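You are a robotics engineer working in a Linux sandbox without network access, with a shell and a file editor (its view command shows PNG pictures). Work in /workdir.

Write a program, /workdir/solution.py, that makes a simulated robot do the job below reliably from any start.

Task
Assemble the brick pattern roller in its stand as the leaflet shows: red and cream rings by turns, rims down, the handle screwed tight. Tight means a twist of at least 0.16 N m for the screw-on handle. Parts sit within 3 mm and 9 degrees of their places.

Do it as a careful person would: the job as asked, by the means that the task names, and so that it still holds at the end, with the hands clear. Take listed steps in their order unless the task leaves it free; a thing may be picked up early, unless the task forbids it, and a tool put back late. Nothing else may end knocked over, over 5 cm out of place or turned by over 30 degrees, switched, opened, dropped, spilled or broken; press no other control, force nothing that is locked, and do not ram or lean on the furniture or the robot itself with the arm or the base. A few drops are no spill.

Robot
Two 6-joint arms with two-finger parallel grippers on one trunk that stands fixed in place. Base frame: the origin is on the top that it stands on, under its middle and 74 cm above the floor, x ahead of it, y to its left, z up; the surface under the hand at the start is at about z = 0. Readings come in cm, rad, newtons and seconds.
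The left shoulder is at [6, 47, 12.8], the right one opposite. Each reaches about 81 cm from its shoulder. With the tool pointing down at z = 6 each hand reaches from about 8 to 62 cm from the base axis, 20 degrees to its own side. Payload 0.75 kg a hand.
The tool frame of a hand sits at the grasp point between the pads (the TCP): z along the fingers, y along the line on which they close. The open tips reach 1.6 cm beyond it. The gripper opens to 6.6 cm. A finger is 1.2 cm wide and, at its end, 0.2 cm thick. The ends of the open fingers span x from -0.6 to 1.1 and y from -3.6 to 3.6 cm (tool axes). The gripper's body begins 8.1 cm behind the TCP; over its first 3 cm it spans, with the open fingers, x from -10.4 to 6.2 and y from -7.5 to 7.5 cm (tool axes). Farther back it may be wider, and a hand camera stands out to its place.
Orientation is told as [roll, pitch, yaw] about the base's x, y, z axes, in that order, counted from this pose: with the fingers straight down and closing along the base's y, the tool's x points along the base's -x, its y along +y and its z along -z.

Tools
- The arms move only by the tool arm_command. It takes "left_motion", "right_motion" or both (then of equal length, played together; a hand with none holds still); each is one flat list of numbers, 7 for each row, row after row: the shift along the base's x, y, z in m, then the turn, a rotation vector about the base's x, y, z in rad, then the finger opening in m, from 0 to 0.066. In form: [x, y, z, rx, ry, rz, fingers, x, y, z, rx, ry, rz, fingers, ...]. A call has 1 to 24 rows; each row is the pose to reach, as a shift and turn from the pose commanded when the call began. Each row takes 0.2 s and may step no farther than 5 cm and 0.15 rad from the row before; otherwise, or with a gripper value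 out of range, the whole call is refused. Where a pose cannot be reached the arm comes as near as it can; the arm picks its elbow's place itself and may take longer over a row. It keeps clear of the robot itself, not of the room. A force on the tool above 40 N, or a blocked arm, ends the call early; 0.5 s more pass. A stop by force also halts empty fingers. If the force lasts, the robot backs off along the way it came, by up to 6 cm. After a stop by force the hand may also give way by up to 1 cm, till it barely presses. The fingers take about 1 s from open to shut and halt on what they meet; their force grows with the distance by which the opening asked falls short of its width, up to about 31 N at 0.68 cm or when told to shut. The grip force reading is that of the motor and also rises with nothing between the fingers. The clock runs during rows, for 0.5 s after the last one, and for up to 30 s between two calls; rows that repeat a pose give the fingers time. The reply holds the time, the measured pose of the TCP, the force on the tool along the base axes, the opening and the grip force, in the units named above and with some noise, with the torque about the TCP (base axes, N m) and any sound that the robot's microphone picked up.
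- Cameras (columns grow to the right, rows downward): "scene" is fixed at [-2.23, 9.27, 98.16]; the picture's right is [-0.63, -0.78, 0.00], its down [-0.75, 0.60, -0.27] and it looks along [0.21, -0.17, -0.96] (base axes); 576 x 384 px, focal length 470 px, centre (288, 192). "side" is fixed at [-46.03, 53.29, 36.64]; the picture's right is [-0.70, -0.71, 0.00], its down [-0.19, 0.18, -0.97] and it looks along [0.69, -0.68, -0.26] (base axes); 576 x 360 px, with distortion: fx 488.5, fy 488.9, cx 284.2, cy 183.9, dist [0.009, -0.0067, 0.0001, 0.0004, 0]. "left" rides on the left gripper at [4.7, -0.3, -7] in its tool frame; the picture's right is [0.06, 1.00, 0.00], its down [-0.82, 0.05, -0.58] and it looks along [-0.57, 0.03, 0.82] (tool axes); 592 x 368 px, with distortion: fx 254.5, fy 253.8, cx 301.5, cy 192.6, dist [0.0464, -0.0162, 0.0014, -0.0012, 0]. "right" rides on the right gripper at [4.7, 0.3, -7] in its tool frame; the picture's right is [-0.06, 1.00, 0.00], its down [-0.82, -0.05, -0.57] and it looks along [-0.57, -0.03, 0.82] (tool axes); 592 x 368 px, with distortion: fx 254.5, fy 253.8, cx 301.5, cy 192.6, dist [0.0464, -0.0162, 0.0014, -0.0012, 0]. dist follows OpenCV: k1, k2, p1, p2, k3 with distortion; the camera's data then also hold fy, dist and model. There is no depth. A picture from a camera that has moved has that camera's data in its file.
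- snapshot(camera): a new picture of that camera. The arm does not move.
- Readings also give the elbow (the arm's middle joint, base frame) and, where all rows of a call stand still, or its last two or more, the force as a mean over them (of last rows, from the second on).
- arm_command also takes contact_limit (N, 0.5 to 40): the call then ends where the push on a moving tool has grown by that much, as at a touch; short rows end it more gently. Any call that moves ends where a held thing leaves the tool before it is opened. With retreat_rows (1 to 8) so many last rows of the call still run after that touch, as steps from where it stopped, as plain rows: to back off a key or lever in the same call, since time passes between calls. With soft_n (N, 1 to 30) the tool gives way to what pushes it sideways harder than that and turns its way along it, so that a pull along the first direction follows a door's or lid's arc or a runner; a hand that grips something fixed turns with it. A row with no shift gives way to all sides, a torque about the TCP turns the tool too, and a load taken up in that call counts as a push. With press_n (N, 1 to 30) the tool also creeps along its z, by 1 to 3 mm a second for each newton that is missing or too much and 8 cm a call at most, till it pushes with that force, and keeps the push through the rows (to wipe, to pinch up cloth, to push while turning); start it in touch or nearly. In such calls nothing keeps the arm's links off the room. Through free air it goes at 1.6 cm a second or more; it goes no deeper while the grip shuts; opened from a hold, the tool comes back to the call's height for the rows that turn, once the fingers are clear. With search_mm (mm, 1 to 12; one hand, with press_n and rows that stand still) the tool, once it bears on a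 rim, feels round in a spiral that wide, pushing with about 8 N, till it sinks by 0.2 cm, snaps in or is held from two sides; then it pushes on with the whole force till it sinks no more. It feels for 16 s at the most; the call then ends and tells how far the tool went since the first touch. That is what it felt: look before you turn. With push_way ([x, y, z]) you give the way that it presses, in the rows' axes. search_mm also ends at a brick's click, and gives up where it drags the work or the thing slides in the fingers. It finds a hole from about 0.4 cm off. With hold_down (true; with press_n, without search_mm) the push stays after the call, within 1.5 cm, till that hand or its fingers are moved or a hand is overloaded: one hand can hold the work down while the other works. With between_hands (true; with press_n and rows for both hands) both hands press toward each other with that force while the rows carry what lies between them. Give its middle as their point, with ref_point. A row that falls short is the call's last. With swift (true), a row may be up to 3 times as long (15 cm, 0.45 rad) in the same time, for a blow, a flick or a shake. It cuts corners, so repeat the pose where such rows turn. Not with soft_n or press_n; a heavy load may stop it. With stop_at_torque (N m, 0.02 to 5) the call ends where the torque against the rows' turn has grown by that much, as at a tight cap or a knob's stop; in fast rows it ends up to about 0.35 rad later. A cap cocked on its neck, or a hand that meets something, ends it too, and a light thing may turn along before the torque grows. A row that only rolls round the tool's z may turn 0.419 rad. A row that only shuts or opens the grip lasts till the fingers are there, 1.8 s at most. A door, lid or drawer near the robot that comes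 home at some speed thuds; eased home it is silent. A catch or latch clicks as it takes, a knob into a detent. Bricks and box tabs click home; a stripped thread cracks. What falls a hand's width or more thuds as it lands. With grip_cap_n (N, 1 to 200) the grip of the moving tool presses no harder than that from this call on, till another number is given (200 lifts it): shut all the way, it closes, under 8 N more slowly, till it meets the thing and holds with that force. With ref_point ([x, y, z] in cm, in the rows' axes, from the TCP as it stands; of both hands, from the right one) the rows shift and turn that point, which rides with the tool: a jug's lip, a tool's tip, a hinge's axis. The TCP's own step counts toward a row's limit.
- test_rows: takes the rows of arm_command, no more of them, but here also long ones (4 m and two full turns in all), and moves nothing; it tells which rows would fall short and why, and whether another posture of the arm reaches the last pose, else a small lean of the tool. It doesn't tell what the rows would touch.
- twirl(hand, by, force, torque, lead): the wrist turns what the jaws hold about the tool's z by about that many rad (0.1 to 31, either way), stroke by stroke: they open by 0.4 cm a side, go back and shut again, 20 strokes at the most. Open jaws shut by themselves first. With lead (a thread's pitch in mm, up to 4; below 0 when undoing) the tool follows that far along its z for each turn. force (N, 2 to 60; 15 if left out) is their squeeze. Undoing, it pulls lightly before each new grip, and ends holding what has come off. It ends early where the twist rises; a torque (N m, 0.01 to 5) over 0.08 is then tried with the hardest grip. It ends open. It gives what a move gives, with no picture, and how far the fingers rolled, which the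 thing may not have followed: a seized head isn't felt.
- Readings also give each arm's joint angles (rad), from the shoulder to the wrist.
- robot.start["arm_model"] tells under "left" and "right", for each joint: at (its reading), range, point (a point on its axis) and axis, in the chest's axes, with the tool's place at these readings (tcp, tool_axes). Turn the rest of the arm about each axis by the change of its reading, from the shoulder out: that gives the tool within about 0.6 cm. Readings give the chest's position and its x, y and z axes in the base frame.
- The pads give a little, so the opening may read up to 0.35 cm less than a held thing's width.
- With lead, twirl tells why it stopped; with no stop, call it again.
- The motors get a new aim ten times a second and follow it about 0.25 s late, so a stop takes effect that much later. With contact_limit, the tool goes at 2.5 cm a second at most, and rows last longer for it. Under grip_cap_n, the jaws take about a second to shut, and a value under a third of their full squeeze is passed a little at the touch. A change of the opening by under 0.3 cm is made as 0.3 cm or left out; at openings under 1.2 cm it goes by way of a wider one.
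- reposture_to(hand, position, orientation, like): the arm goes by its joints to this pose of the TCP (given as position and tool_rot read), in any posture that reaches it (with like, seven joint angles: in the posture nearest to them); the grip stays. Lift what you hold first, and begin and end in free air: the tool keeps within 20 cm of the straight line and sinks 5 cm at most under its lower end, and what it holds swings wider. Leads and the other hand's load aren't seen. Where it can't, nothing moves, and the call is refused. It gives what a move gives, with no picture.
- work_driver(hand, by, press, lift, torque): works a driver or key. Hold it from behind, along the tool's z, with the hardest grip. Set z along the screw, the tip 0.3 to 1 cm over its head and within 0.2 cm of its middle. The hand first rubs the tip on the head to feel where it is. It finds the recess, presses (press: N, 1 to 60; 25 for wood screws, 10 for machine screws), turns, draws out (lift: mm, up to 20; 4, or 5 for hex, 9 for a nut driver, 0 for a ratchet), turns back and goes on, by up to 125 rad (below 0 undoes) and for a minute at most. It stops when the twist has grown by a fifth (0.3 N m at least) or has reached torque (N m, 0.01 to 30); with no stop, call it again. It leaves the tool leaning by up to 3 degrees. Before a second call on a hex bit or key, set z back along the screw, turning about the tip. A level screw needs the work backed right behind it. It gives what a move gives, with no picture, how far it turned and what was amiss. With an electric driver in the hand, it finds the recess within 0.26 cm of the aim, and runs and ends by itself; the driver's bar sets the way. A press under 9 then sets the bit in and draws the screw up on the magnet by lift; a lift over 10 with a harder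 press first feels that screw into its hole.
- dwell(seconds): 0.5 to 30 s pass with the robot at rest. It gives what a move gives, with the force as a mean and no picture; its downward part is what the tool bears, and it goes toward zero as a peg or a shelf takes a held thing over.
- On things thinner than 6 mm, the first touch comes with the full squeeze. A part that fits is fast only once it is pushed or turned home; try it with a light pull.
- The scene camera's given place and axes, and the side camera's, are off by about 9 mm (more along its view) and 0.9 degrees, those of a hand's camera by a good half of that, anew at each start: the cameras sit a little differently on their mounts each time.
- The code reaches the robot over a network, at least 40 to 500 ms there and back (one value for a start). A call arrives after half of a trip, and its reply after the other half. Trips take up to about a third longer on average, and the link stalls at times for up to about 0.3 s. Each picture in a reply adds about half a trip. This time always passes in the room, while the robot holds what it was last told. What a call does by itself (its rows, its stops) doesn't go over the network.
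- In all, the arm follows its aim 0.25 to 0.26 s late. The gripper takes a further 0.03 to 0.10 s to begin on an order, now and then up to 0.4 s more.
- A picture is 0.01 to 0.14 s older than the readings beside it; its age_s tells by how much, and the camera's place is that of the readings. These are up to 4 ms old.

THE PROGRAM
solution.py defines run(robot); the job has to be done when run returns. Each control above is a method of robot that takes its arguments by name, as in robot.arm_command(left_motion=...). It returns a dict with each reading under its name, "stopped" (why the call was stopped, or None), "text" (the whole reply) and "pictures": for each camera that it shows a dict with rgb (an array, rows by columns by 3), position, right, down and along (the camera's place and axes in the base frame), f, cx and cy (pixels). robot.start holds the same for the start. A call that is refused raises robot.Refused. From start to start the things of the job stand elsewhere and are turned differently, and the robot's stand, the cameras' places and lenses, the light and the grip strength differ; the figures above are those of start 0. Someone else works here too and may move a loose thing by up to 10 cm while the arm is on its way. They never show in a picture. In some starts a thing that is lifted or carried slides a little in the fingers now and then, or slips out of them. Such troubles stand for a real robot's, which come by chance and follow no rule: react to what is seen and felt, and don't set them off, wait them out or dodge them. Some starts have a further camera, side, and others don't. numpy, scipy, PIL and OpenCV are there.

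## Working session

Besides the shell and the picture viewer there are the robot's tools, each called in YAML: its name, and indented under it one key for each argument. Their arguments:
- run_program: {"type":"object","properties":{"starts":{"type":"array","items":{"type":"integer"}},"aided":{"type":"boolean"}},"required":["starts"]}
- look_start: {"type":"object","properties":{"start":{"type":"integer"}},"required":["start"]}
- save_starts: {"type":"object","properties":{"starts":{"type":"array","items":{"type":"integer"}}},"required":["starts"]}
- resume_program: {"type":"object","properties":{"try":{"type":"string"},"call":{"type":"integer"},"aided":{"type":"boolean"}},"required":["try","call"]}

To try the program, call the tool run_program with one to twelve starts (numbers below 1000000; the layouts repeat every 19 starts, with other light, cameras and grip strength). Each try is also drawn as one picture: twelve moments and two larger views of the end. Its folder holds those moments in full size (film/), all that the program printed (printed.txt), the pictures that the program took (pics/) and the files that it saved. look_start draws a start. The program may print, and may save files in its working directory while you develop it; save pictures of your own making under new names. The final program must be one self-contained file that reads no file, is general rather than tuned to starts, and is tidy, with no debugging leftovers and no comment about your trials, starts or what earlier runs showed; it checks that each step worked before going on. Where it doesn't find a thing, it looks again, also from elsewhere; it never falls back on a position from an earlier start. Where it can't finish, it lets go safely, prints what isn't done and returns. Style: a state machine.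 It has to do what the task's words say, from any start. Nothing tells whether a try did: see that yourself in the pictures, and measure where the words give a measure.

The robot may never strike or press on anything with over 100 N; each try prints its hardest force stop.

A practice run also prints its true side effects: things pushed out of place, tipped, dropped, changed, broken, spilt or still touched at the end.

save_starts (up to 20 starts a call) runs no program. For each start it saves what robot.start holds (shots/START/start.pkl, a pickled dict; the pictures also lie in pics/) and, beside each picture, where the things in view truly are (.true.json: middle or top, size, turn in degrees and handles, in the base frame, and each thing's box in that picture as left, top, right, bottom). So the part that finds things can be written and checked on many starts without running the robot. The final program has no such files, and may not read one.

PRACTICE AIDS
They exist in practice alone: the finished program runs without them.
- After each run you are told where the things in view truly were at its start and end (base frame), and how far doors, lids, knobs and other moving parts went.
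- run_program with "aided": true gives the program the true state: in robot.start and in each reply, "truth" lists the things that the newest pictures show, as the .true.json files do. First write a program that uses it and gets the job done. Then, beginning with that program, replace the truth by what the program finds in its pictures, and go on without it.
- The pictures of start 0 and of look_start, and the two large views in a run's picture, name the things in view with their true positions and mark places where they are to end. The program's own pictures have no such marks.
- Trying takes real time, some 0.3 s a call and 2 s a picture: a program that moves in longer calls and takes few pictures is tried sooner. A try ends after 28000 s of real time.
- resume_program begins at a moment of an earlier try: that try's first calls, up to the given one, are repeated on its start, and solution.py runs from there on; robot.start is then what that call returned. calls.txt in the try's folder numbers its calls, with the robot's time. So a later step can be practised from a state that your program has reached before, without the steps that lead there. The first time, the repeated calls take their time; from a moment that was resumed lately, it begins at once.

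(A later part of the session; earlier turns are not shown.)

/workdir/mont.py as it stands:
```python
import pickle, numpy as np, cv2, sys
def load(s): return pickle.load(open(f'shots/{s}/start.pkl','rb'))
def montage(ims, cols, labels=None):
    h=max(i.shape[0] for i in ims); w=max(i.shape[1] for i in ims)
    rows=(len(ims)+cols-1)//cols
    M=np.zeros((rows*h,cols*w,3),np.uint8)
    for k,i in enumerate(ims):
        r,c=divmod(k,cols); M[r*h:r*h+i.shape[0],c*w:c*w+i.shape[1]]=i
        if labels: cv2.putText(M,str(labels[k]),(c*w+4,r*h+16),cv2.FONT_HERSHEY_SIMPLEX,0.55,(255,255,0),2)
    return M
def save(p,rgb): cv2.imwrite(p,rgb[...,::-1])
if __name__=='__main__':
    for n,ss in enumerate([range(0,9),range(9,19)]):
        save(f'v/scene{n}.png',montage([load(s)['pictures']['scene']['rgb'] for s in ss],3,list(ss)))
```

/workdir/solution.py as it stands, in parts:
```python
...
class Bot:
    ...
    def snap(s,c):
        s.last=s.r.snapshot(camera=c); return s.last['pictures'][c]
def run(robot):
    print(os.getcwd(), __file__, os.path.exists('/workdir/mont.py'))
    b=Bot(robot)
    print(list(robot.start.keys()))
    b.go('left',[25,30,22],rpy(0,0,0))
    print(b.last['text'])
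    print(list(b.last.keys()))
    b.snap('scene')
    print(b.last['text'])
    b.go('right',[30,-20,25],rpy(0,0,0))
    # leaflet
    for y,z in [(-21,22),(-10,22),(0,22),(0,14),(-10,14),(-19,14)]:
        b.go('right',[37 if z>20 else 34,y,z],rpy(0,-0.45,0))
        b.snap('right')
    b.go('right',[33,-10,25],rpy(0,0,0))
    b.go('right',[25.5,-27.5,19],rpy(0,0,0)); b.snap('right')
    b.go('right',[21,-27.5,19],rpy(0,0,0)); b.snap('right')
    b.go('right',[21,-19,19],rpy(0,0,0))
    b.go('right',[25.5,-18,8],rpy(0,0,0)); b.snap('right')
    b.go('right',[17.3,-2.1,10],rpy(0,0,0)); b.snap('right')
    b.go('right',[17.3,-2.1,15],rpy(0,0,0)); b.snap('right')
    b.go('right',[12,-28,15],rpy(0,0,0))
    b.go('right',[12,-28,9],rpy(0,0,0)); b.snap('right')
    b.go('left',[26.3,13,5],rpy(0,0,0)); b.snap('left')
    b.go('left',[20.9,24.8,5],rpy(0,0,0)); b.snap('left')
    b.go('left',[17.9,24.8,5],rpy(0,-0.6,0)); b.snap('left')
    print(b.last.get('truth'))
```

run_program:
  starts: [0]
  aided: true

```text
start 0: the program crashed; ended at 4 s after 3 calls; force stops 0; side effects: none; picture: runs/003_start0/film.png
truly, at the start (base frame, cm): roller stand middle [17.3, -2.1, 2.5], turned -89.0 degrees; roller axle middle [25.5, -27.5, 8.3], turned -90.0 degrees; end disc middle [11.5, -19.0, 1.3], turned -90.0 degrees; red pattern ring middle [11.0, 21.0, 1.4], turned -90.0 degrees; cream pattern ring middle [17.7, 12.0, 1.4], turned 1.0 degrees; red pattern ring middle [8.7, 13.3, 1.4], turned 76.0 degrees; cream pattern ring middle [28.0, 21.0, 1.4], turned -90.0 degrees; red pattern ring middle [20.9, 24.8, 1.4], turned -85.0 degrees; cream pattern ring middle [26.3, 12.9, 1.4], turned -59.0 degrees; end disc middle [25.5, -19.0, 1.3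], turned -90.0 degrees; screw-on handle middle [11.5, -28.0, 3.6], turned -90.0 degrees; roller leaflet middle [46.6, -9.7, 13.3], turned -89.0 degrees; ring parts board middle [19.5, 16.5, 0.4], turned -90.0 degrees; axle parts board middle [19.5, -23.5, 1.9], turned -90.0 degrees; grey trial tile middle [51.0, -41.5, 0.4], turned -99.0 degrees
truly, at the end (base frame, cm): roller stand middle [17.3, -2.1, 2.5], turned -89.0 degrees; roller axle middle [25.5, -27.5, 8.3], turned -90.0 degrees; end disc middle [11.5, -19.0, 1.3], turned -90.0 degrees; red pattern ring middle [11.0, 21.0, 1.4], turned -90.0 degrees; cream pattern ring middle [17.7, 12.0, 1.4], turned 1.0 degrees; red pattern ring middle [8.7, 13.3, 1.4], turned 76.0 degrees; cream pattern ring middle [28.0, 21.0, 1.4], turned -90.0 degrees; red pattern ring middle [20.9, 24.8, 1.4], turned -85.0 degrees; cream pattern ring middle [26.3, 12.9, 1.4], turned -59.0 degrees; end disc middle [25.5, -19.0, 1.3], turned -90.0 degrees; screw-on handle middle [11.5, -28.0, 3.6], turned -90.0 degrees; roller leaflet middle [46.6, -9.7, 13.3], turned -89.0 degrees; ring parts board middle [19.5, 16.5, 0.4], turned -90.0 degrees; axle parts board middle [19.5, -23.5, 1.9], turned -90.0 degrees; grey trial tile middle [51.0, -41.5, 0.4], turned -99.0 degrees; sealed plaster tub middle [48.5, 56.5, 6.4], turned -75.0 degrees
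/workdir/runs/003_start0 solution.py True
['stopped', 'text', 't', 'left_position', 'left_tool_rot', 'left_wrist_force', 'left_moment', 'left_gripper_width', 'left_finger_force', 'left_joint angles', 'left_elbow', 'right_position', 'right_tool_rot', 'right_wrist_force', 'right_moment', 'right_gripper_width', 'right_finger_force', 'right_joint angles', 'right_elbow', 'chest position', 'chest axes', 'truth', 'pictures', 'arm_model']
go left [25 30 22] err [-0.12  0.2   0.  ] [0.002 0.    0.003] None 3.3 []
t: 3.3
left_position: [24.88, 30.2, 22.0]
left_tool_rot: [0.002, 0.0, 0.003]
left_wrist_force: [6.8, -6.3, 5.3]
left_moment: [0.13, 0.21, -0.01]
left_gripper_width: 6.6
left_finger_force: 0.2
left_joint angles: [0.728, -0.351, 0.0, 1.957, 0.0, 1.536, 0.731]
left_elbow: [2.52, 50.1, 42.99]
right_position: [36.42, -20.28, 21.88]
right_tool_rot: [-0.01, 0.01, 0.005]
right_wrist_force: [-3.2, -2.1, -2.3]
right_moment: [0.05, -0.22, 0.04]
right_gripper_width: 6.6
right_finger_force: 0.1
right_joint angles: [0.721, 0.164, 0.0, 1.393, 0.0, 1.599, 0.714]
right_elbow: [14.11, -39.91, 41.38]
left joints allow a turn about the tool's z of: [3.665, -2.269]
chest position: [0.01, -0.01, 12.79]
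chest axes: [[1.0, 0.0, 0.0], [0.0, 1.0, 0.0], [0.0, 0.0, 1.0]]
['stopped', 'text', 't', 'left_position', 'left_tool_rot', 'left_wrist_force', 'left_moment', 'left_gripper_width', 'left_finger_force', 'left_joint angles', 'left_elbow', 'right_position', 'right_tool_rot', 'right_wrist_force', 'right_moment', 'right_gripper_width', 'right_finger_force', 'right_joint angles', 'right_elbow', "left joints allow a turn about the tool's z of", 'chest position', 'chest axes', 'truth', 'pictures']
taken
Traceback (most recent call last):
  File "solution.py", line 35, in run
    b.go('right',[30,-20,25],rpy(0,0,0))
    ~~~~^^^^^^^^^^^^^^^^^^^^^^^^^^^^^^^^
  File "solution.py", line 20, in go
    p0,Rc=s.pose(h)
          ~~~~~~^^^
  File "solution.py", line 9, in pose
    return np.array(s.last[h+'_position']), rpy(*s.last[h+'_tool_rot'])
                    ~~~~~~^^^^^^^^^^^^^^^
KeyError: 'right_position'
```

```bash
cd /workdir; sed -i "s/s.last=s.r.snapshot(camera=c); return s.last\['pictures'\]\[c\]/s.sn=s.r.snapshot(camera=c); return s.sn['pictures'][c]/; s/    print(b.last\['text'\])//; s/print(b.last.get('truth'))/print(list(b.sn), b.sn.get('truth'))/" solution.py; df -h /workdir /tmp; ls -R runs/003_start0
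```

```text
Filesystem      Size  Used Avail Use% Mounted on
/dev/vda        252G  1.5G   80G   2% /
/dev/vda        252G  1.5G   80G   2% /
runs/003_start0:
calls.txt
film
film.png
pics
printed.txt
solution.py

runs/003_start0/film:
00_0s.png
01_0s.png
02_0s.png
03_4s.png
04_4s.png
05_4s.png
06_4s.png
07_4s.png
08_4s.png
09_4s.png
10_4s.png
11_4s.png

runs/003_start0/pics:
000_left.json
000_left.png
000_right.json
000_right.png
000_scene.json
000_scene.png
000_side.json
000_side.png
003_scene.json
003_scene.png
```

run_program:
  starts: [0]
  aided: true

```text
start 0: the program ran to its end; ended at 72 s after 56 calls; force stops 0; side effects: none; picture: runs/004_start0/film.png
truly, at the start (base frame, cm): roller stand middle [17.3, -2.1, 2.5], turned -89.0 degrees; roller axle middle [25.5, -27.5, 8.3], turned -90.0 degrees; end disc middle [11.5, -19.0, 1.3], turned -90.0 degrees; red pattern ring middle [11.0, 21.0, 1.4], turned -90.0 degrees; cream pattern ring middle [17.7, 12.0, 1.4], turned 1.0 degrees; red pattern ring middle [8.7, 13.3, 1.4], turned 76.0 degrees; cream pattern ring middle [28.0, 21.0, 1.4], turned -90.0 degrees; red pattern ring middle [20.9, 24.8, 1.4], turned -85.0 degrees; cream pattern ring middle [26.3, 12.9, 1.4], turned -59.0 degrees; end disc middle [25.5, -19.0, 1.3], turned -90.0 degrees; screw-on handle middle [11.5, -28.0, 3.6], turned -90.0 degrees; roller leaflet middle [46.6, -9.7, 13.3], turned -89.0 degrees; ring parts board middle [19.5, 16.5, 0.4], turned -90.0 degrees; axle parts board middle [19.5, -23.5, 1.9], turned -90.0 degrees; grey trial tile middle [51.0, -41.5, 0.4], turned -99.0 degrees
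truly, at the end (base frame, cm): roller stand middle [17.3, -2.1, 2.5], turned -89.0 degrees; roller axle middle [25.5, -27.5, 8.3], turned -90.0 degrees; end disc middle [11.5, -19.0, 1.3], turned -90.0 degrees; red pattern ring middle [11.0, 21.0, 1.4], turned -90.0 degrees; cream pattern ring middle [17.7, 12.0, 1.4], turned 1.0 degrees; red pattern ring middle [8.7, 13.3, 1.4], turned 76.0 degrees; cream pattern ring middle [28.0, 21.0, 1.4], turned -90.0 degrees; red pattern ring middle [20.9, 24.8, 1.4], turned -85.0 degrees; cream pattern ring middle [26.3, 12.9, 1.4], turned -59.0 degrees; end disc middle [25.5, -19.0, 1.3], turned -90.0 degrees; screw-on handle middle [11.5, -28.0, 3.6], turned -90.0 degrees; ring parts board middle [19.5, 16.5, 0.4], turned -90.0 degrees; axle parts board middle [19.5, -23.5, 1.9], turned -90.0 degrees; roller leaflet middle [46.6, -9.7, 13.3], turned -89.0 degrees; grey trial tile middle [51.0, -41.5, 0.4], turned -99.0 degrees; sealed plaster tub middle [48.5, 56.5, 6.4], turned -75.0 degrees
.26] [-0.007 -0.005 -0.   ] None 58.6 []
go left [26.3 13.   5. ] err [ 0.04  0.   -0.19] [0.005 0.    0.003] None 63.1 []
go left [20.9 24.8  5. ] err [ 0.06  0.09 -0.06] [ 0.002 -0.    -0.007] None 66.9 []
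go left [17.9 24.8  5. ] err [1.17 0.09 0.1 ] [-0.007  0.202 -0.002] None 70.7 []
['stopped', 'text', 'taken', 'truth', 'pictures'] [{'name': 'roller stand', 'centre': [17.3, -2.1, 2.5], 'size': [13.0, 13.0, 5.0], 'yaw': -89.0, 'tilt': 0, 'foot_top_z': [0.0, 5.0]}, {'name': 'roller axle', 'centre': [25.5, -27.5, 8.3], 'size': [3.0, 3.0, 14.6], 'yaw': -90.0, 'tilt': 0, 'foot_top_z': [1.0, 15.6]}, {'name': 'end disc', 'centre': [11.5, -19.0, 1.3], 'size': [4.8, 4.8, 0.9], 'yaw': -90.0, 'tilt': 0, 'foot_top_z': [0.8, 1.7]}, {'name': 'red pattern ring', 'centre': [11.0, 21.0, 1.4], 'size': [4.5, 4.5, 1.1], 'yaw': -90.0, 'tilt': 0, 'foot_top_z': [0.8, 1.9]}, {'name': 'cream pattern ring', 'centre': [17.7, 12.0, 1.4], 'size': [4.5, 4.5, 1.1], 'yaw': 1.0, 'tilt': 0, 'foot_top_z': [0.8, 1.9]}, {'name': 'red pattern ring', 'centre': [8.7, 13.3, 1.4], 'size': [4.5, 4.5, 1.1], 'yaw': 76.0, 'tilt': 0, 'foot_top_z': [0.8, 1.9]}, {'name': 'cream pattern ring', 'centre': [28.0, 21.0, 1.4], 'size': [4.5, 4.5, 1.1], 'yaw': -90.0, 'tilt': 0, 'foot_top_z': [0.8, 1.9]}, {'name': 'red pattern ring', 'centre': [20.9, 24.8, 1.4], 'size': [4.5, 4.5, 1.1], 'yaw': -85.0, 'tilt': 0, 'foot_top_z': [0.8, 1.9]}, {'name': 'cream pattern ring', 'centre': [26.3, 12.9, 1.4], 'size': [4.5, 4.5, 1.1], 'yaw': -59.0, 'tilt': 0, 'foot_top_z': [0.8, 1.9]}, {'name': 'end disc', 'centre': [25.5, -19.0, 1.3], 'size': [4.8, 4.8, 0.9], 'yaw': -90.0, 'tilt': 0, 'foot_top_z': [0.8, 1.7]}, {'name': 'screw-on handle', 'centre': [11.5, -28.0, 3.6], 'size': [2.7, 2.7, 5.5], 'yaw': -90.0, 'tilt': 0, 'foot_top_z': [0.8, 6.3]}, {'name': 'ring parts board', 'centre': [19.5, 16.5, 0.4], 'size': [19.0, 26.0, 0.8], 'yaw': -90.0, 'tilt': 0, 'foot_top_z': [0.0, 0.8]}, {'name': 'axle parts board', 'centre': [19.5, -23.5, 1.9], 'size':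 [19.0, 26.0, 3.8], 'yaw': -90.0, 'tilt': 0, 'foot_top_z': [0.0, 3.8]}, {'name': 'roller leaflet', 'centre': [46.6, -9.7, 13.3], 'size': [42.0, 19.3, 26.5], 'yaw': -89.0, 'tilt': 0, 'foot_top_z': [0.0, 26.5]}, {'name': 'grey trial tile', 'centre': [51.0, -41.5, 0.4], 'size': [13.0, 9.0, 0.8], 'yaw': -99.0, 'tilt': 0, 'foot_top_z': [0.0, 0.8]}, {'name': 'sealed plaster tub', 'centre': [48.5, 56.5, 6.4], 'size': [13.4, 13.4, 12.7], 'yaw': -75.0, 'tilt': 0, 'foot_top_z': [0.0, 12.7]}]
```

```bash
cd /workdir; grep ^go runs/004_start0/printed.txt; ls runs/004_start0/pics | grep png | tr '\n' ' '; python3 -c "
from mont import *
import glob
fs=sorted(glob.glob('runs/004_start0/pics/*right.png'))[1:]
ims=[cv2.imread(f)[...,::-1] for f in fs]
save('v/leaf.png',montage([cv2.resize(np.ascontiguousarray(i[::-1,::-1]),None,fx=1.5,fy=1.5,interpolation=cv2.INTER_CUBIC) for i in ims[:6]],2))
fs=sorted(glob.glob('runs/004_start0/pics/*left.png'))[1:]
ims=ims[6:]+[cv2.imread(f)[...,::-1] for f in fs]
save('v/parts.png',montage(ims,3))
"
```

```text
go left [25 30 22] err [-0.12  0.2   0.  ] [0.002 0.    0.003] None 3.3 []
go right [ 30 -20  25] err [-0.16 -0.04 -0.01] [-0.002  0.004  0.   ] None 6.7 []
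go right [ 37 -21  22] err [-0.04 -0.13  0.03] [-0.004 -0.007  0.   ] None 9.6 []
go right [ 37 -10  22] err [-0.05  0.03  0.03] [ 0.    -0.004  0.006] None 13.2 []
go right [37  0 22] err [0.15 0.06 0.02] [ 0.002 -0.004 -0.006] None 16.8 []
go right [34  0 14] err [ 0.08  0.03 -0.01] [ 0.001 -0.006 -0.003] None 20.2 []
go right [ 34 -10  14] err [-0.17 -0.01  0.23] [ 0.011 -0.002  0.005] None 23.7 []
go right [ 34 -19  14] err [ 0.03 -0.17 -0.06] [-0.002  0.003 -0.003] None 27.1 []
go right [ 33 -10  25] err [-0.01  0.08  0.1 ] [ 0.002  0.003 -0.002] None 30.9 []
go right [ 25.5 -27.5  19. ] err [-0.07  0.   -0.11] [0.003 0.    0.   ] None 34.4 []
go right [ 21.  -27.5  19. ] err [-0.11 -0.23  0.04] [-0.005 -0.005 -0.   ] None 37.6 []
go right [ 21 -19  19] err [-0.09  0.15  0.05] [0.    0.007 0.   ] None 41.0 []
go right [ 25.5 -18.    8. ] err [ 0.04  0.02 -0.16] [ 0.002 -0.003  0.005] None 43.9 []
go right [17.3 -2.1 10. ] err [ 0.17  0.03 -0.07] [-0.009 -0.002 -0.011] None 48.1 []
go right [17.3 -2.1 15. ] err [-0.09  0.14  0.05] [-0.007  0.004  0.001] None 51.3 []
go right [ 12 -28  15] err [-0.1  -0.29  0.23] [0.009 0.    0.004] None 55.9 []
go right [ 12 -28   9] err [ 0.03 -0.14 -0.26] [-0.007 -0.005 -0.   ] None 58.6 []
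go left [26.3 13.   5. ] err [ 0.04  0.   -0.19] [0.005 0.    0.003] None 63.1 []
go left [20.9 24.8  5. ] err [ 0.06  0.09 -0.06] [ 0.002 -0.    -0.007] None 66.9 []
go left [17.9 24.8  5. ] err [1.17 0.09 0.1 ] [-0.007  0.202 -0.002] None 70.7 []
000_left.png 000_right.png 000_scene.png 000_side.png 003_scene.png 009_right.png 012_right.png 016_right.png 019_right.png 023_right.png 026_right.png 032_right.png 036_right.png 042_right.png 046_right.png 049_right.png 055_right.png 059_left.png 062_left.png 066_left.png 
```

View /workdir/v/leaf.png

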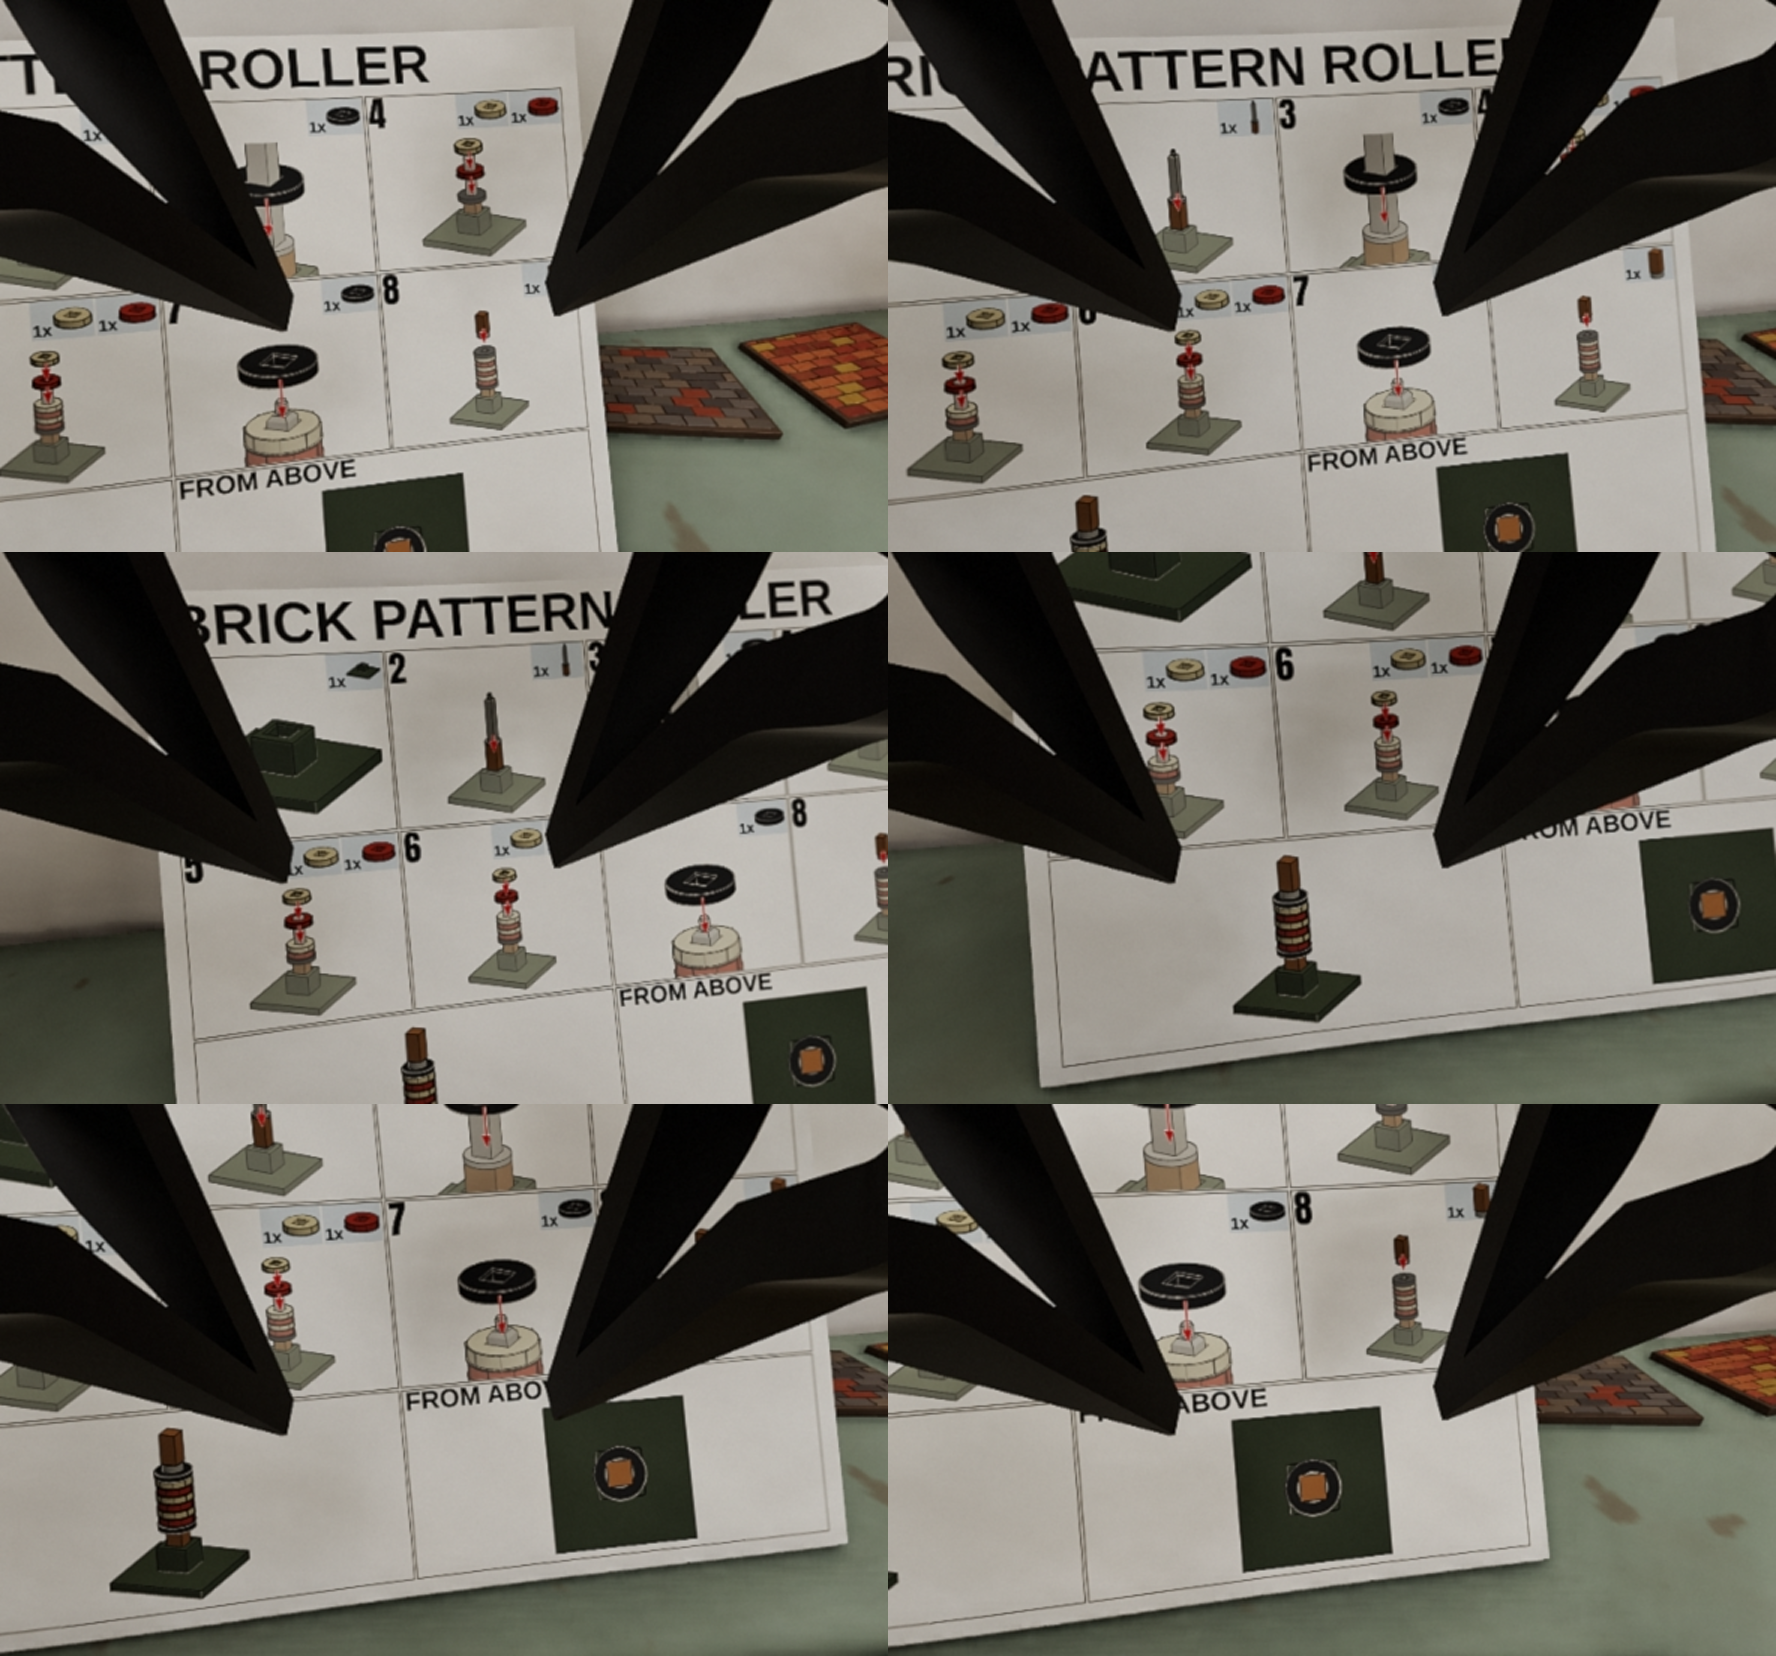

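View /workdir/v/parts.png

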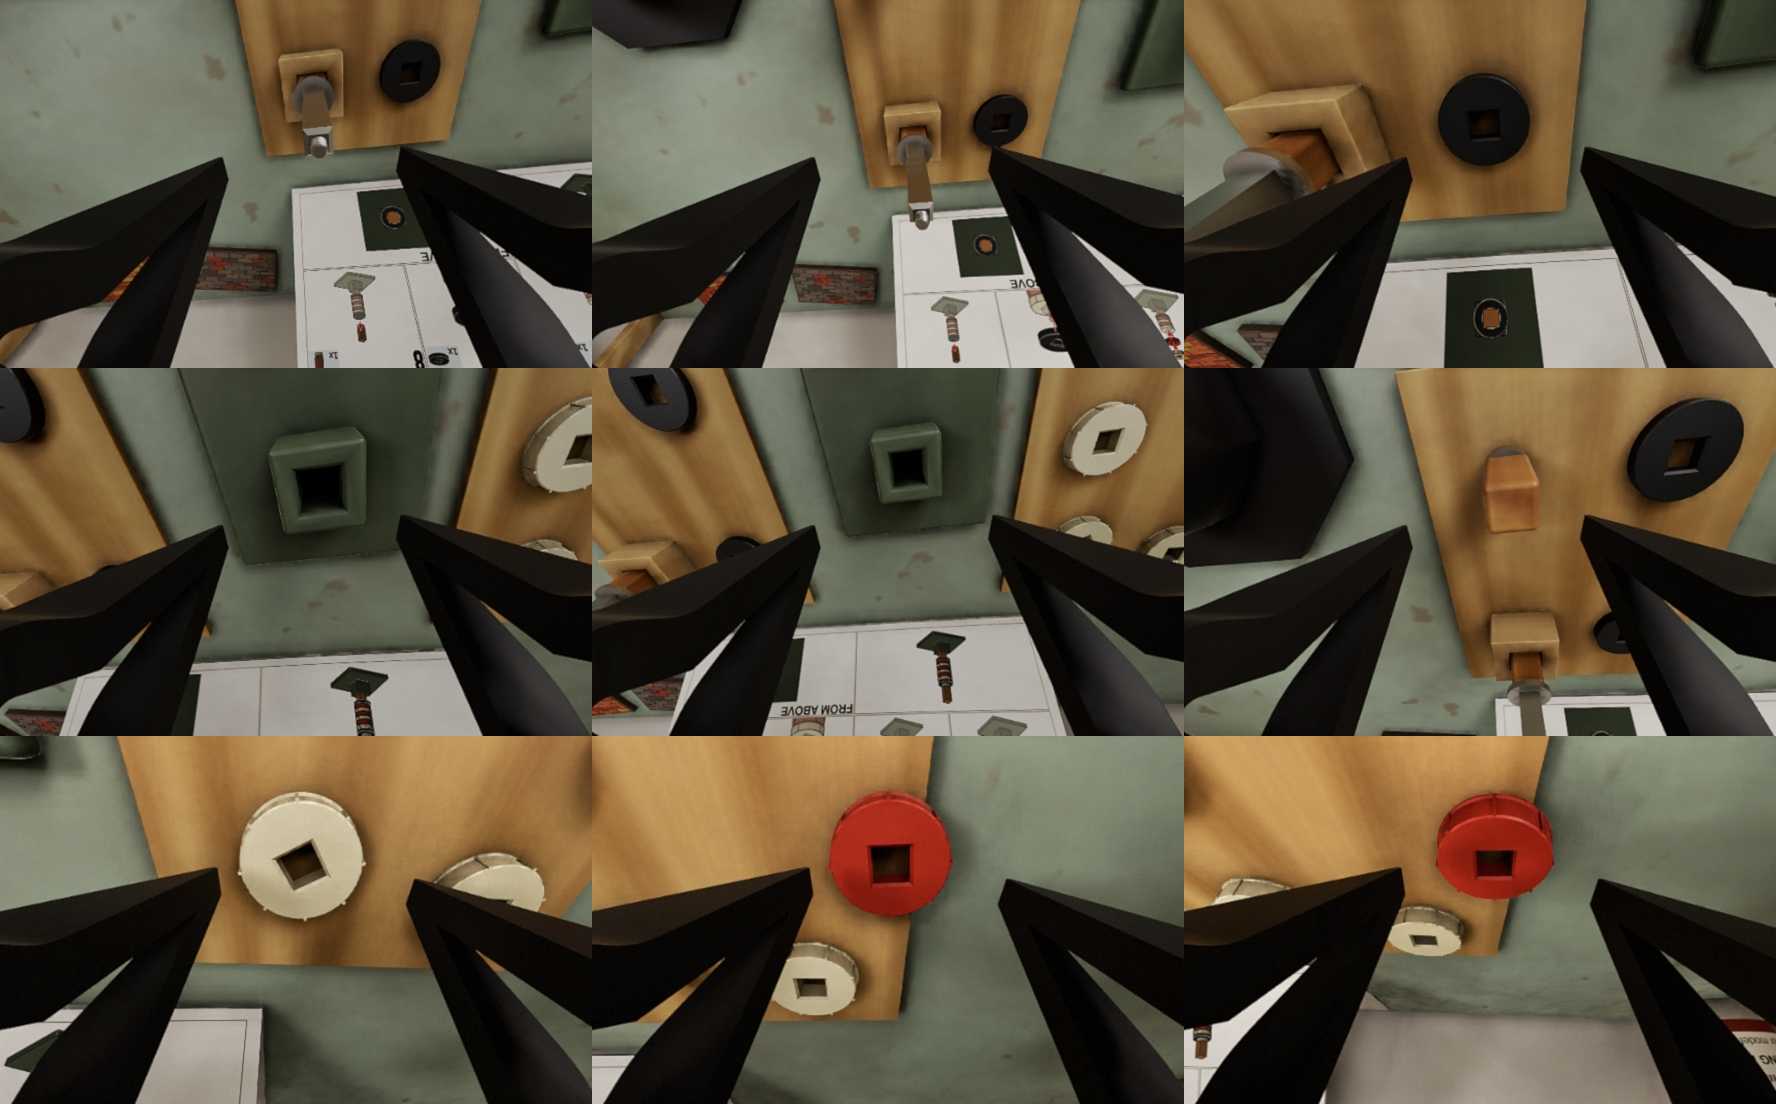

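```bash
cd /workdir
cat > kin.py <<'E'
import numpy as np
from scipy.spatial.transform import Rotation as Rot
def rv2m(v): return Rot.from_rotvec(v).as_matrix()
def m2rv(m): return Rot.from_matrix(m).as_rotvec()
class Arm:
    def __init__(s,start,h):
        m=start['arm_model'][h]; idx=[0,1,3,4,5,6]
        s.at=np.array(m['at'])[idx]; s.rng=np.array(m['range'])[idx]
        c=np.array(start['chest position'])
        s.pt=np.array(m['point'])[idx]+c; s.ax=np.array(m['axis'])[idx]; s.ax/=np.linalg.norm(s.ax,axis=1)[:,None]
        s.p0=np.array(m['tcp'])+c; s.R0=Rot.from_matrix(np.array(m['tool_axes']).T).as_matrix()
    def fk(s,q):
        R=np.eye(3); t=np.zeros(3); P=[];A=[]
        for i in range(6):
            P.append(R@s.pt[i]+t); A.append(R@s.ax[i])
            Ri=rv2m(s.ax[i]*(q[i]-s.at[i]))
            t=t+R@(s.pt[i]-Ri@s.pt[i]); R=R@Ri
        return R@s.p0+t, R@s.R0, np.array(P), np.array(A)
    def ik(s,p,R,q):
        q=np.array(q,float)
        for it in range(100):
            pc,Rc,P,A=s.fk(q)
            e=np.r_[p-pc,20*m2rv(R@Rc.T)]
            if np.linalg.norm(e)<1e-3: break
            J=np.vstack([np.cross(A,pc-P).T,20*A.T])
            dq=np.linalg.solve(J.T@J+0.5*np.eye(6),J.T@e)
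            dq*=min(1,0.3/np.abs(dq).max())
            q=np.clip(q+dq,s.rng[:,0],s.rng[:,1])
        return q,np.linalg.norm(e)
E
cat > dev.py <<'E'
import numpy as np, pickle, os, time, sys
from scipy.spatial.transform import Rotation as Rot
R0=np.diag([-1.,1,-1])
def rpy(r,p,y): return Rot.from_euler('xyz',[r,p,y]).as_matrix()@R0
class Bot:
    def __init__(s,robot):
        s.r=robot; s.last=robot.start; s.g={'left':.066,'right':.066}; s.shots=[]; s.log=open('log.txt','w')
    def p(s,*a): print(*a,file=s.log,flush=True)
    def pose(s,h):
        return np.array(s.last[h+'_position']), rpy(*s.last[h+'_tool_rot'])
    def rel(s,h,d,rv=(0,0,0),g=None,step=3.0,rstep=0.12,hold=0,**k):
        d=np.array(d,float); rv=np.array(rv,float)
        if g is not None: s.g[h]=g
        n=int(min(24-hold,max(1,np.ceil(np.linalg.norm(d)/step),np.ceil(np.linalg.norm(rv)/rstep))))
        rows=[]
        for i in range(1,n+1+hold): rows+=list(d/100*min(1,i/n))+list(rv*min(1,i/n))+[s.g[h]]
        s.last=s.r.arm_command(**{h+'_motion':[float(x) for x in rows]},**k)
        return s.last
    def go(s,h,p,R,it=2):
        for i in range(it):
            p0,Rc=s.pose(h)
            s.rel(h,np.array(p)-p0,Rot.from_matrix(R@Rc.T).as_rotvec())
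        p0,Rc=s.pose(h)
        s.p('go',h,np.round(p,1),'err',np.round(p0-p,2),np.round(Rot.from_matrix(Rc@R.T).as_rotvec(),3),s.last['stopped'],s.last['t'],np.round(s.last[h+'_joint angles'],2))
    def snap(s,c,tag=''):
        sn=s.r.snapshot(camera=c)
        s.shots.append(dict(cam=c,tag=tag,pic=sn['pictures'][c],read={k:v for k,v in s.last.items() if k not in('pictures','text','truth')},truth=sn.get('truth')))
        return sn['pictures'][c]
    def save(s):
        pickle.dump(dict(start=s.r.start,shots=s.shots),open('shots.pkl','wb'))
E
cat > solution.py <<'E'
import sys; sys.path.insert(0,'/workdir')
from dev import *
def run(robot):
    b=Bot(robot)
    b.go('left',[25,30,22],rpy(0,0,0))
    # axle from the side
    b.go('right',[33,-38,25],rpy(0,0,1.2))
    b.go('right',[25.5,-30,22],rpy(0,-0.6,1.57)); b.snap('right','axle')
    b.go('right',[25.5,-28,15],rpy(0,-0.6,1.57)); b.snap('right','axle')
    b.go('right',[25.5,-28,11],rpy(0,-0.6,1.57)); b.snap('right','axle')
    b.go('right',[25.5,-28,20],rpy(0,-0.6,1.57))
    b.go('right',[25.5,-27.5,19],rpy(0,-0.6,0.7)); b.snap('right','axle')
    b.go('right',[25.5,-27.5,15],rpy(0,-0.6,0.7)); b.snap('right','axle')
    b.go('right',[25.5,-27.5,19],rpy(0,-0.3,0.7))
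    b.go('right',[25.5,-27.5,16],rpy(0,0,0)); b.snap('right','axle')
    b.go('right',[25.5,-27.5,22],rpy(0,0,0))
    b.go('right',[11.5,-26,18],rpy(0,0,1.57))
    b.go('right',[11.5,-27,8],rpy(0,-0.3,1.57)); b.snap('right','handle')
    b.go('right',[11.5,-27,6],rpy(0,-0.4,1.57)); b.snap('right','handle')
    b.go('right',[11.5,-27,18],rpy(0,0,1.57))
    b.go('right',[17.3,-2,18],rpy(0,0,1.57))
    b.go('right',[17.3,-2,9],rpy(0,-0.4,1.57)); b.snap('right','stand')
    b.go('right',[17.3,-2,9],rpy(0,-0.4,1.0)); b.snap('right','stand')
    b.go('right',[17.3,1,9],rpy(0,0.0,1.57)); b.snap('right','stand')
    b.go('right',[22,-5,18],rpy(0,0,0))
    b.go('left',[22,12,22],rpy(0,-0.9,-1.57)); b.snap('left','hand')
    b.go('left',[22,12,30],rpy(0,-0.9,-1.57)); b.snap('left','hand')
    b.go('right',[22,-5,18],rpy(0,0,1.57)); b.snap('left','hand')
    b.go('left',[22,12,22],rpy(0,-0.9,-1.57)); b.snap('left','hand')
    for g in (0.045,0.02,0.0):
        b.rel('right',[0,0,0],g=g,hold=3); b.snap('right','fingers'); b.snap('left','fingers')
    b.save()
E
```

```text
(no output)
```

run_program:
  starts: [0]

```text
start 0: the program ran to its end; ended at 101 s after 72 calls; force stops 0; side effects: none; picture: runs/005_start0/film.png
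truly, at the start (base frame, cm): roller stand middle [17.3, -2.1, 2.5], turned -89.0 degrees; roller axle middle [25.5, -27.5, 8.3], turned -90.0 degrees; end disc middle [11.5, -19.0, 1.3], turned -90.0 degrees; red pattern ring middle [11.0, 21.0, 1.4], turned -90.0 degrees; cream pattern ring middle [17.7, 12.0, 1.4], turned 1.0 degrees; red pattern ring middle [8.7, 13.3, 1.4], turned 76.0 degrees; cream pattern ring middle [28.0, 21.0, 1.4], turned -90.0 degrees; red pattern ring middle [20.9, 24.8, 1.4], turned -85.0 degrees; cream pattern ring middle [26.3, 12.9, 1.4], turned -59.0 degrees; end disc middle [25.5, -19.0, 1.3], turned -90.0 degrees; screw-on handle middle [11.5, -28.0, 3.6], turned -90.0 degrees; roller leaflet middle [46.6, -9.7, 13.3], turned -89.0 degrees; ring parts board middle [19.5, 16.5, 0.4], turned -90.0 degrees; axle parts board middle [19.5, -23.5, 1.9], turned -90.0 degrees; grey trial tile middle [51.0, -41.5, 0.4], turned -99.0 degrees
truly, at the end (base frame, cm): roller stand middle [17.3, -2.1, 2.5], turned -89.0 degrees; roller axle middle [25.5, -27.5, 8.3], turned -90.0 degrees; end disc middle [11.5, -19.0, 1.3], turned -90.0 degrees; red pattern ring middle [11.0, 21.0, 1.4], turned -90.0 degrees; cream pattern ring middle [17.7, 12.0, 1.4], turned 1.0 degrees; red pattern ring middle [8.7, 13.3, 1.4], turned 76.0 degrees; cream pattern ring middle [28.0, 21.0, 1.4], turned -90.0 degrees; red pattern ring middle [20.9, 24.8, 1.4], turned -85.0 degrees; cream pattern ring middle [26.3, 12.9, 1.4], turned -59.0 degrees; end disc middle [25.5, -19.0, 1.3], turned -90.0 degrees; screw-on handle middle [11.5, -28.0, 3.6], turned -90.0 degrees; ring parts board middle [19.5, 16.5, 0.4], turned -90.0 degrees; roller leaflet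 middle [46.6, -9.7, 13.3], turned -89.0 degrees; axle parts board middle [19.5, -23.5, 1.9], turned -90.0 degrees
```

```bash
cd /workdir; cat runs/005_start0/log.txt | cut -c1-150 | awk 'NR%3==0'; python3 -c "
from mont import *
S=pickle.load(open('runs/005_start0/shots.pkl','rb'))['shots']
ims=[np.ascontiguousarray(s['pic']['rgb'][::-1,::-1]) for s in S]
save('v/a.png',montage(ims[:12],3,list(range(12))))
save('v/b.png',montage(ims[12:],3,list(range(12,30))))
"
```

```text
go right [ 25.5 -30.   22. ] err [-0.13 -0.01  0.1 ] [ 0.004 -0.007 -0.006] None 10.8 [ 0.29 -0.52  0.    2.2   0.6   1.31 -1.39]
go right [ 25.5 -28.   20. ] err [-0.05  0.11  0.01] [-0.001  0.004  0.004] None 20.9 [ 0.38 -0.47  0.    2.24  0.6   1.2  -1.36]
go right [ 25.5 -27.5  19. ] err [ 0.   -0.05  0.03] [-0.003  0.004 -0.002] None 31.2 [ 0.81 -0.46  0.    2.17 -0.03  1.14  0.12]
go right [ 11.5 -26.   18. ] err [-0.12 -0.01  0.15] [0.002 0.007 0.008] None 42.9 [ 1.31 -0.46  0.    2.17  0.01  1.43 -0.27]
go right [ 11.5 -27.   18. ] err [0.14 0.05 0.08] [-0.007 -0.002 -0.003] None 52.6 [ 1.3  -0.49  0.    2.19 -0.    1.44 -0.27]
go right [17.3 -2.   9. ] err [ 0.22 -0.02  0.09] [ 0.001 -0.01   0.263] None 63.1 [ 1.34  0.2   0.    1.84 -0.06  0.7   0.1 ]
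go left [22 12 22] err [ 0.05  0.   -0.08] [-0.     0.001 -0.003] None 77.7 [ 0.88 -0.31  0.    2.18  0.88  0.71 -1.22]
go left [22 12 22] err [-0.05 -0.05  0.02] [-0.002  0.007 -0.   ] None 90.3 [ 0.88 -0.31  0.    2.18  0.88  0.71 -1.21]
```

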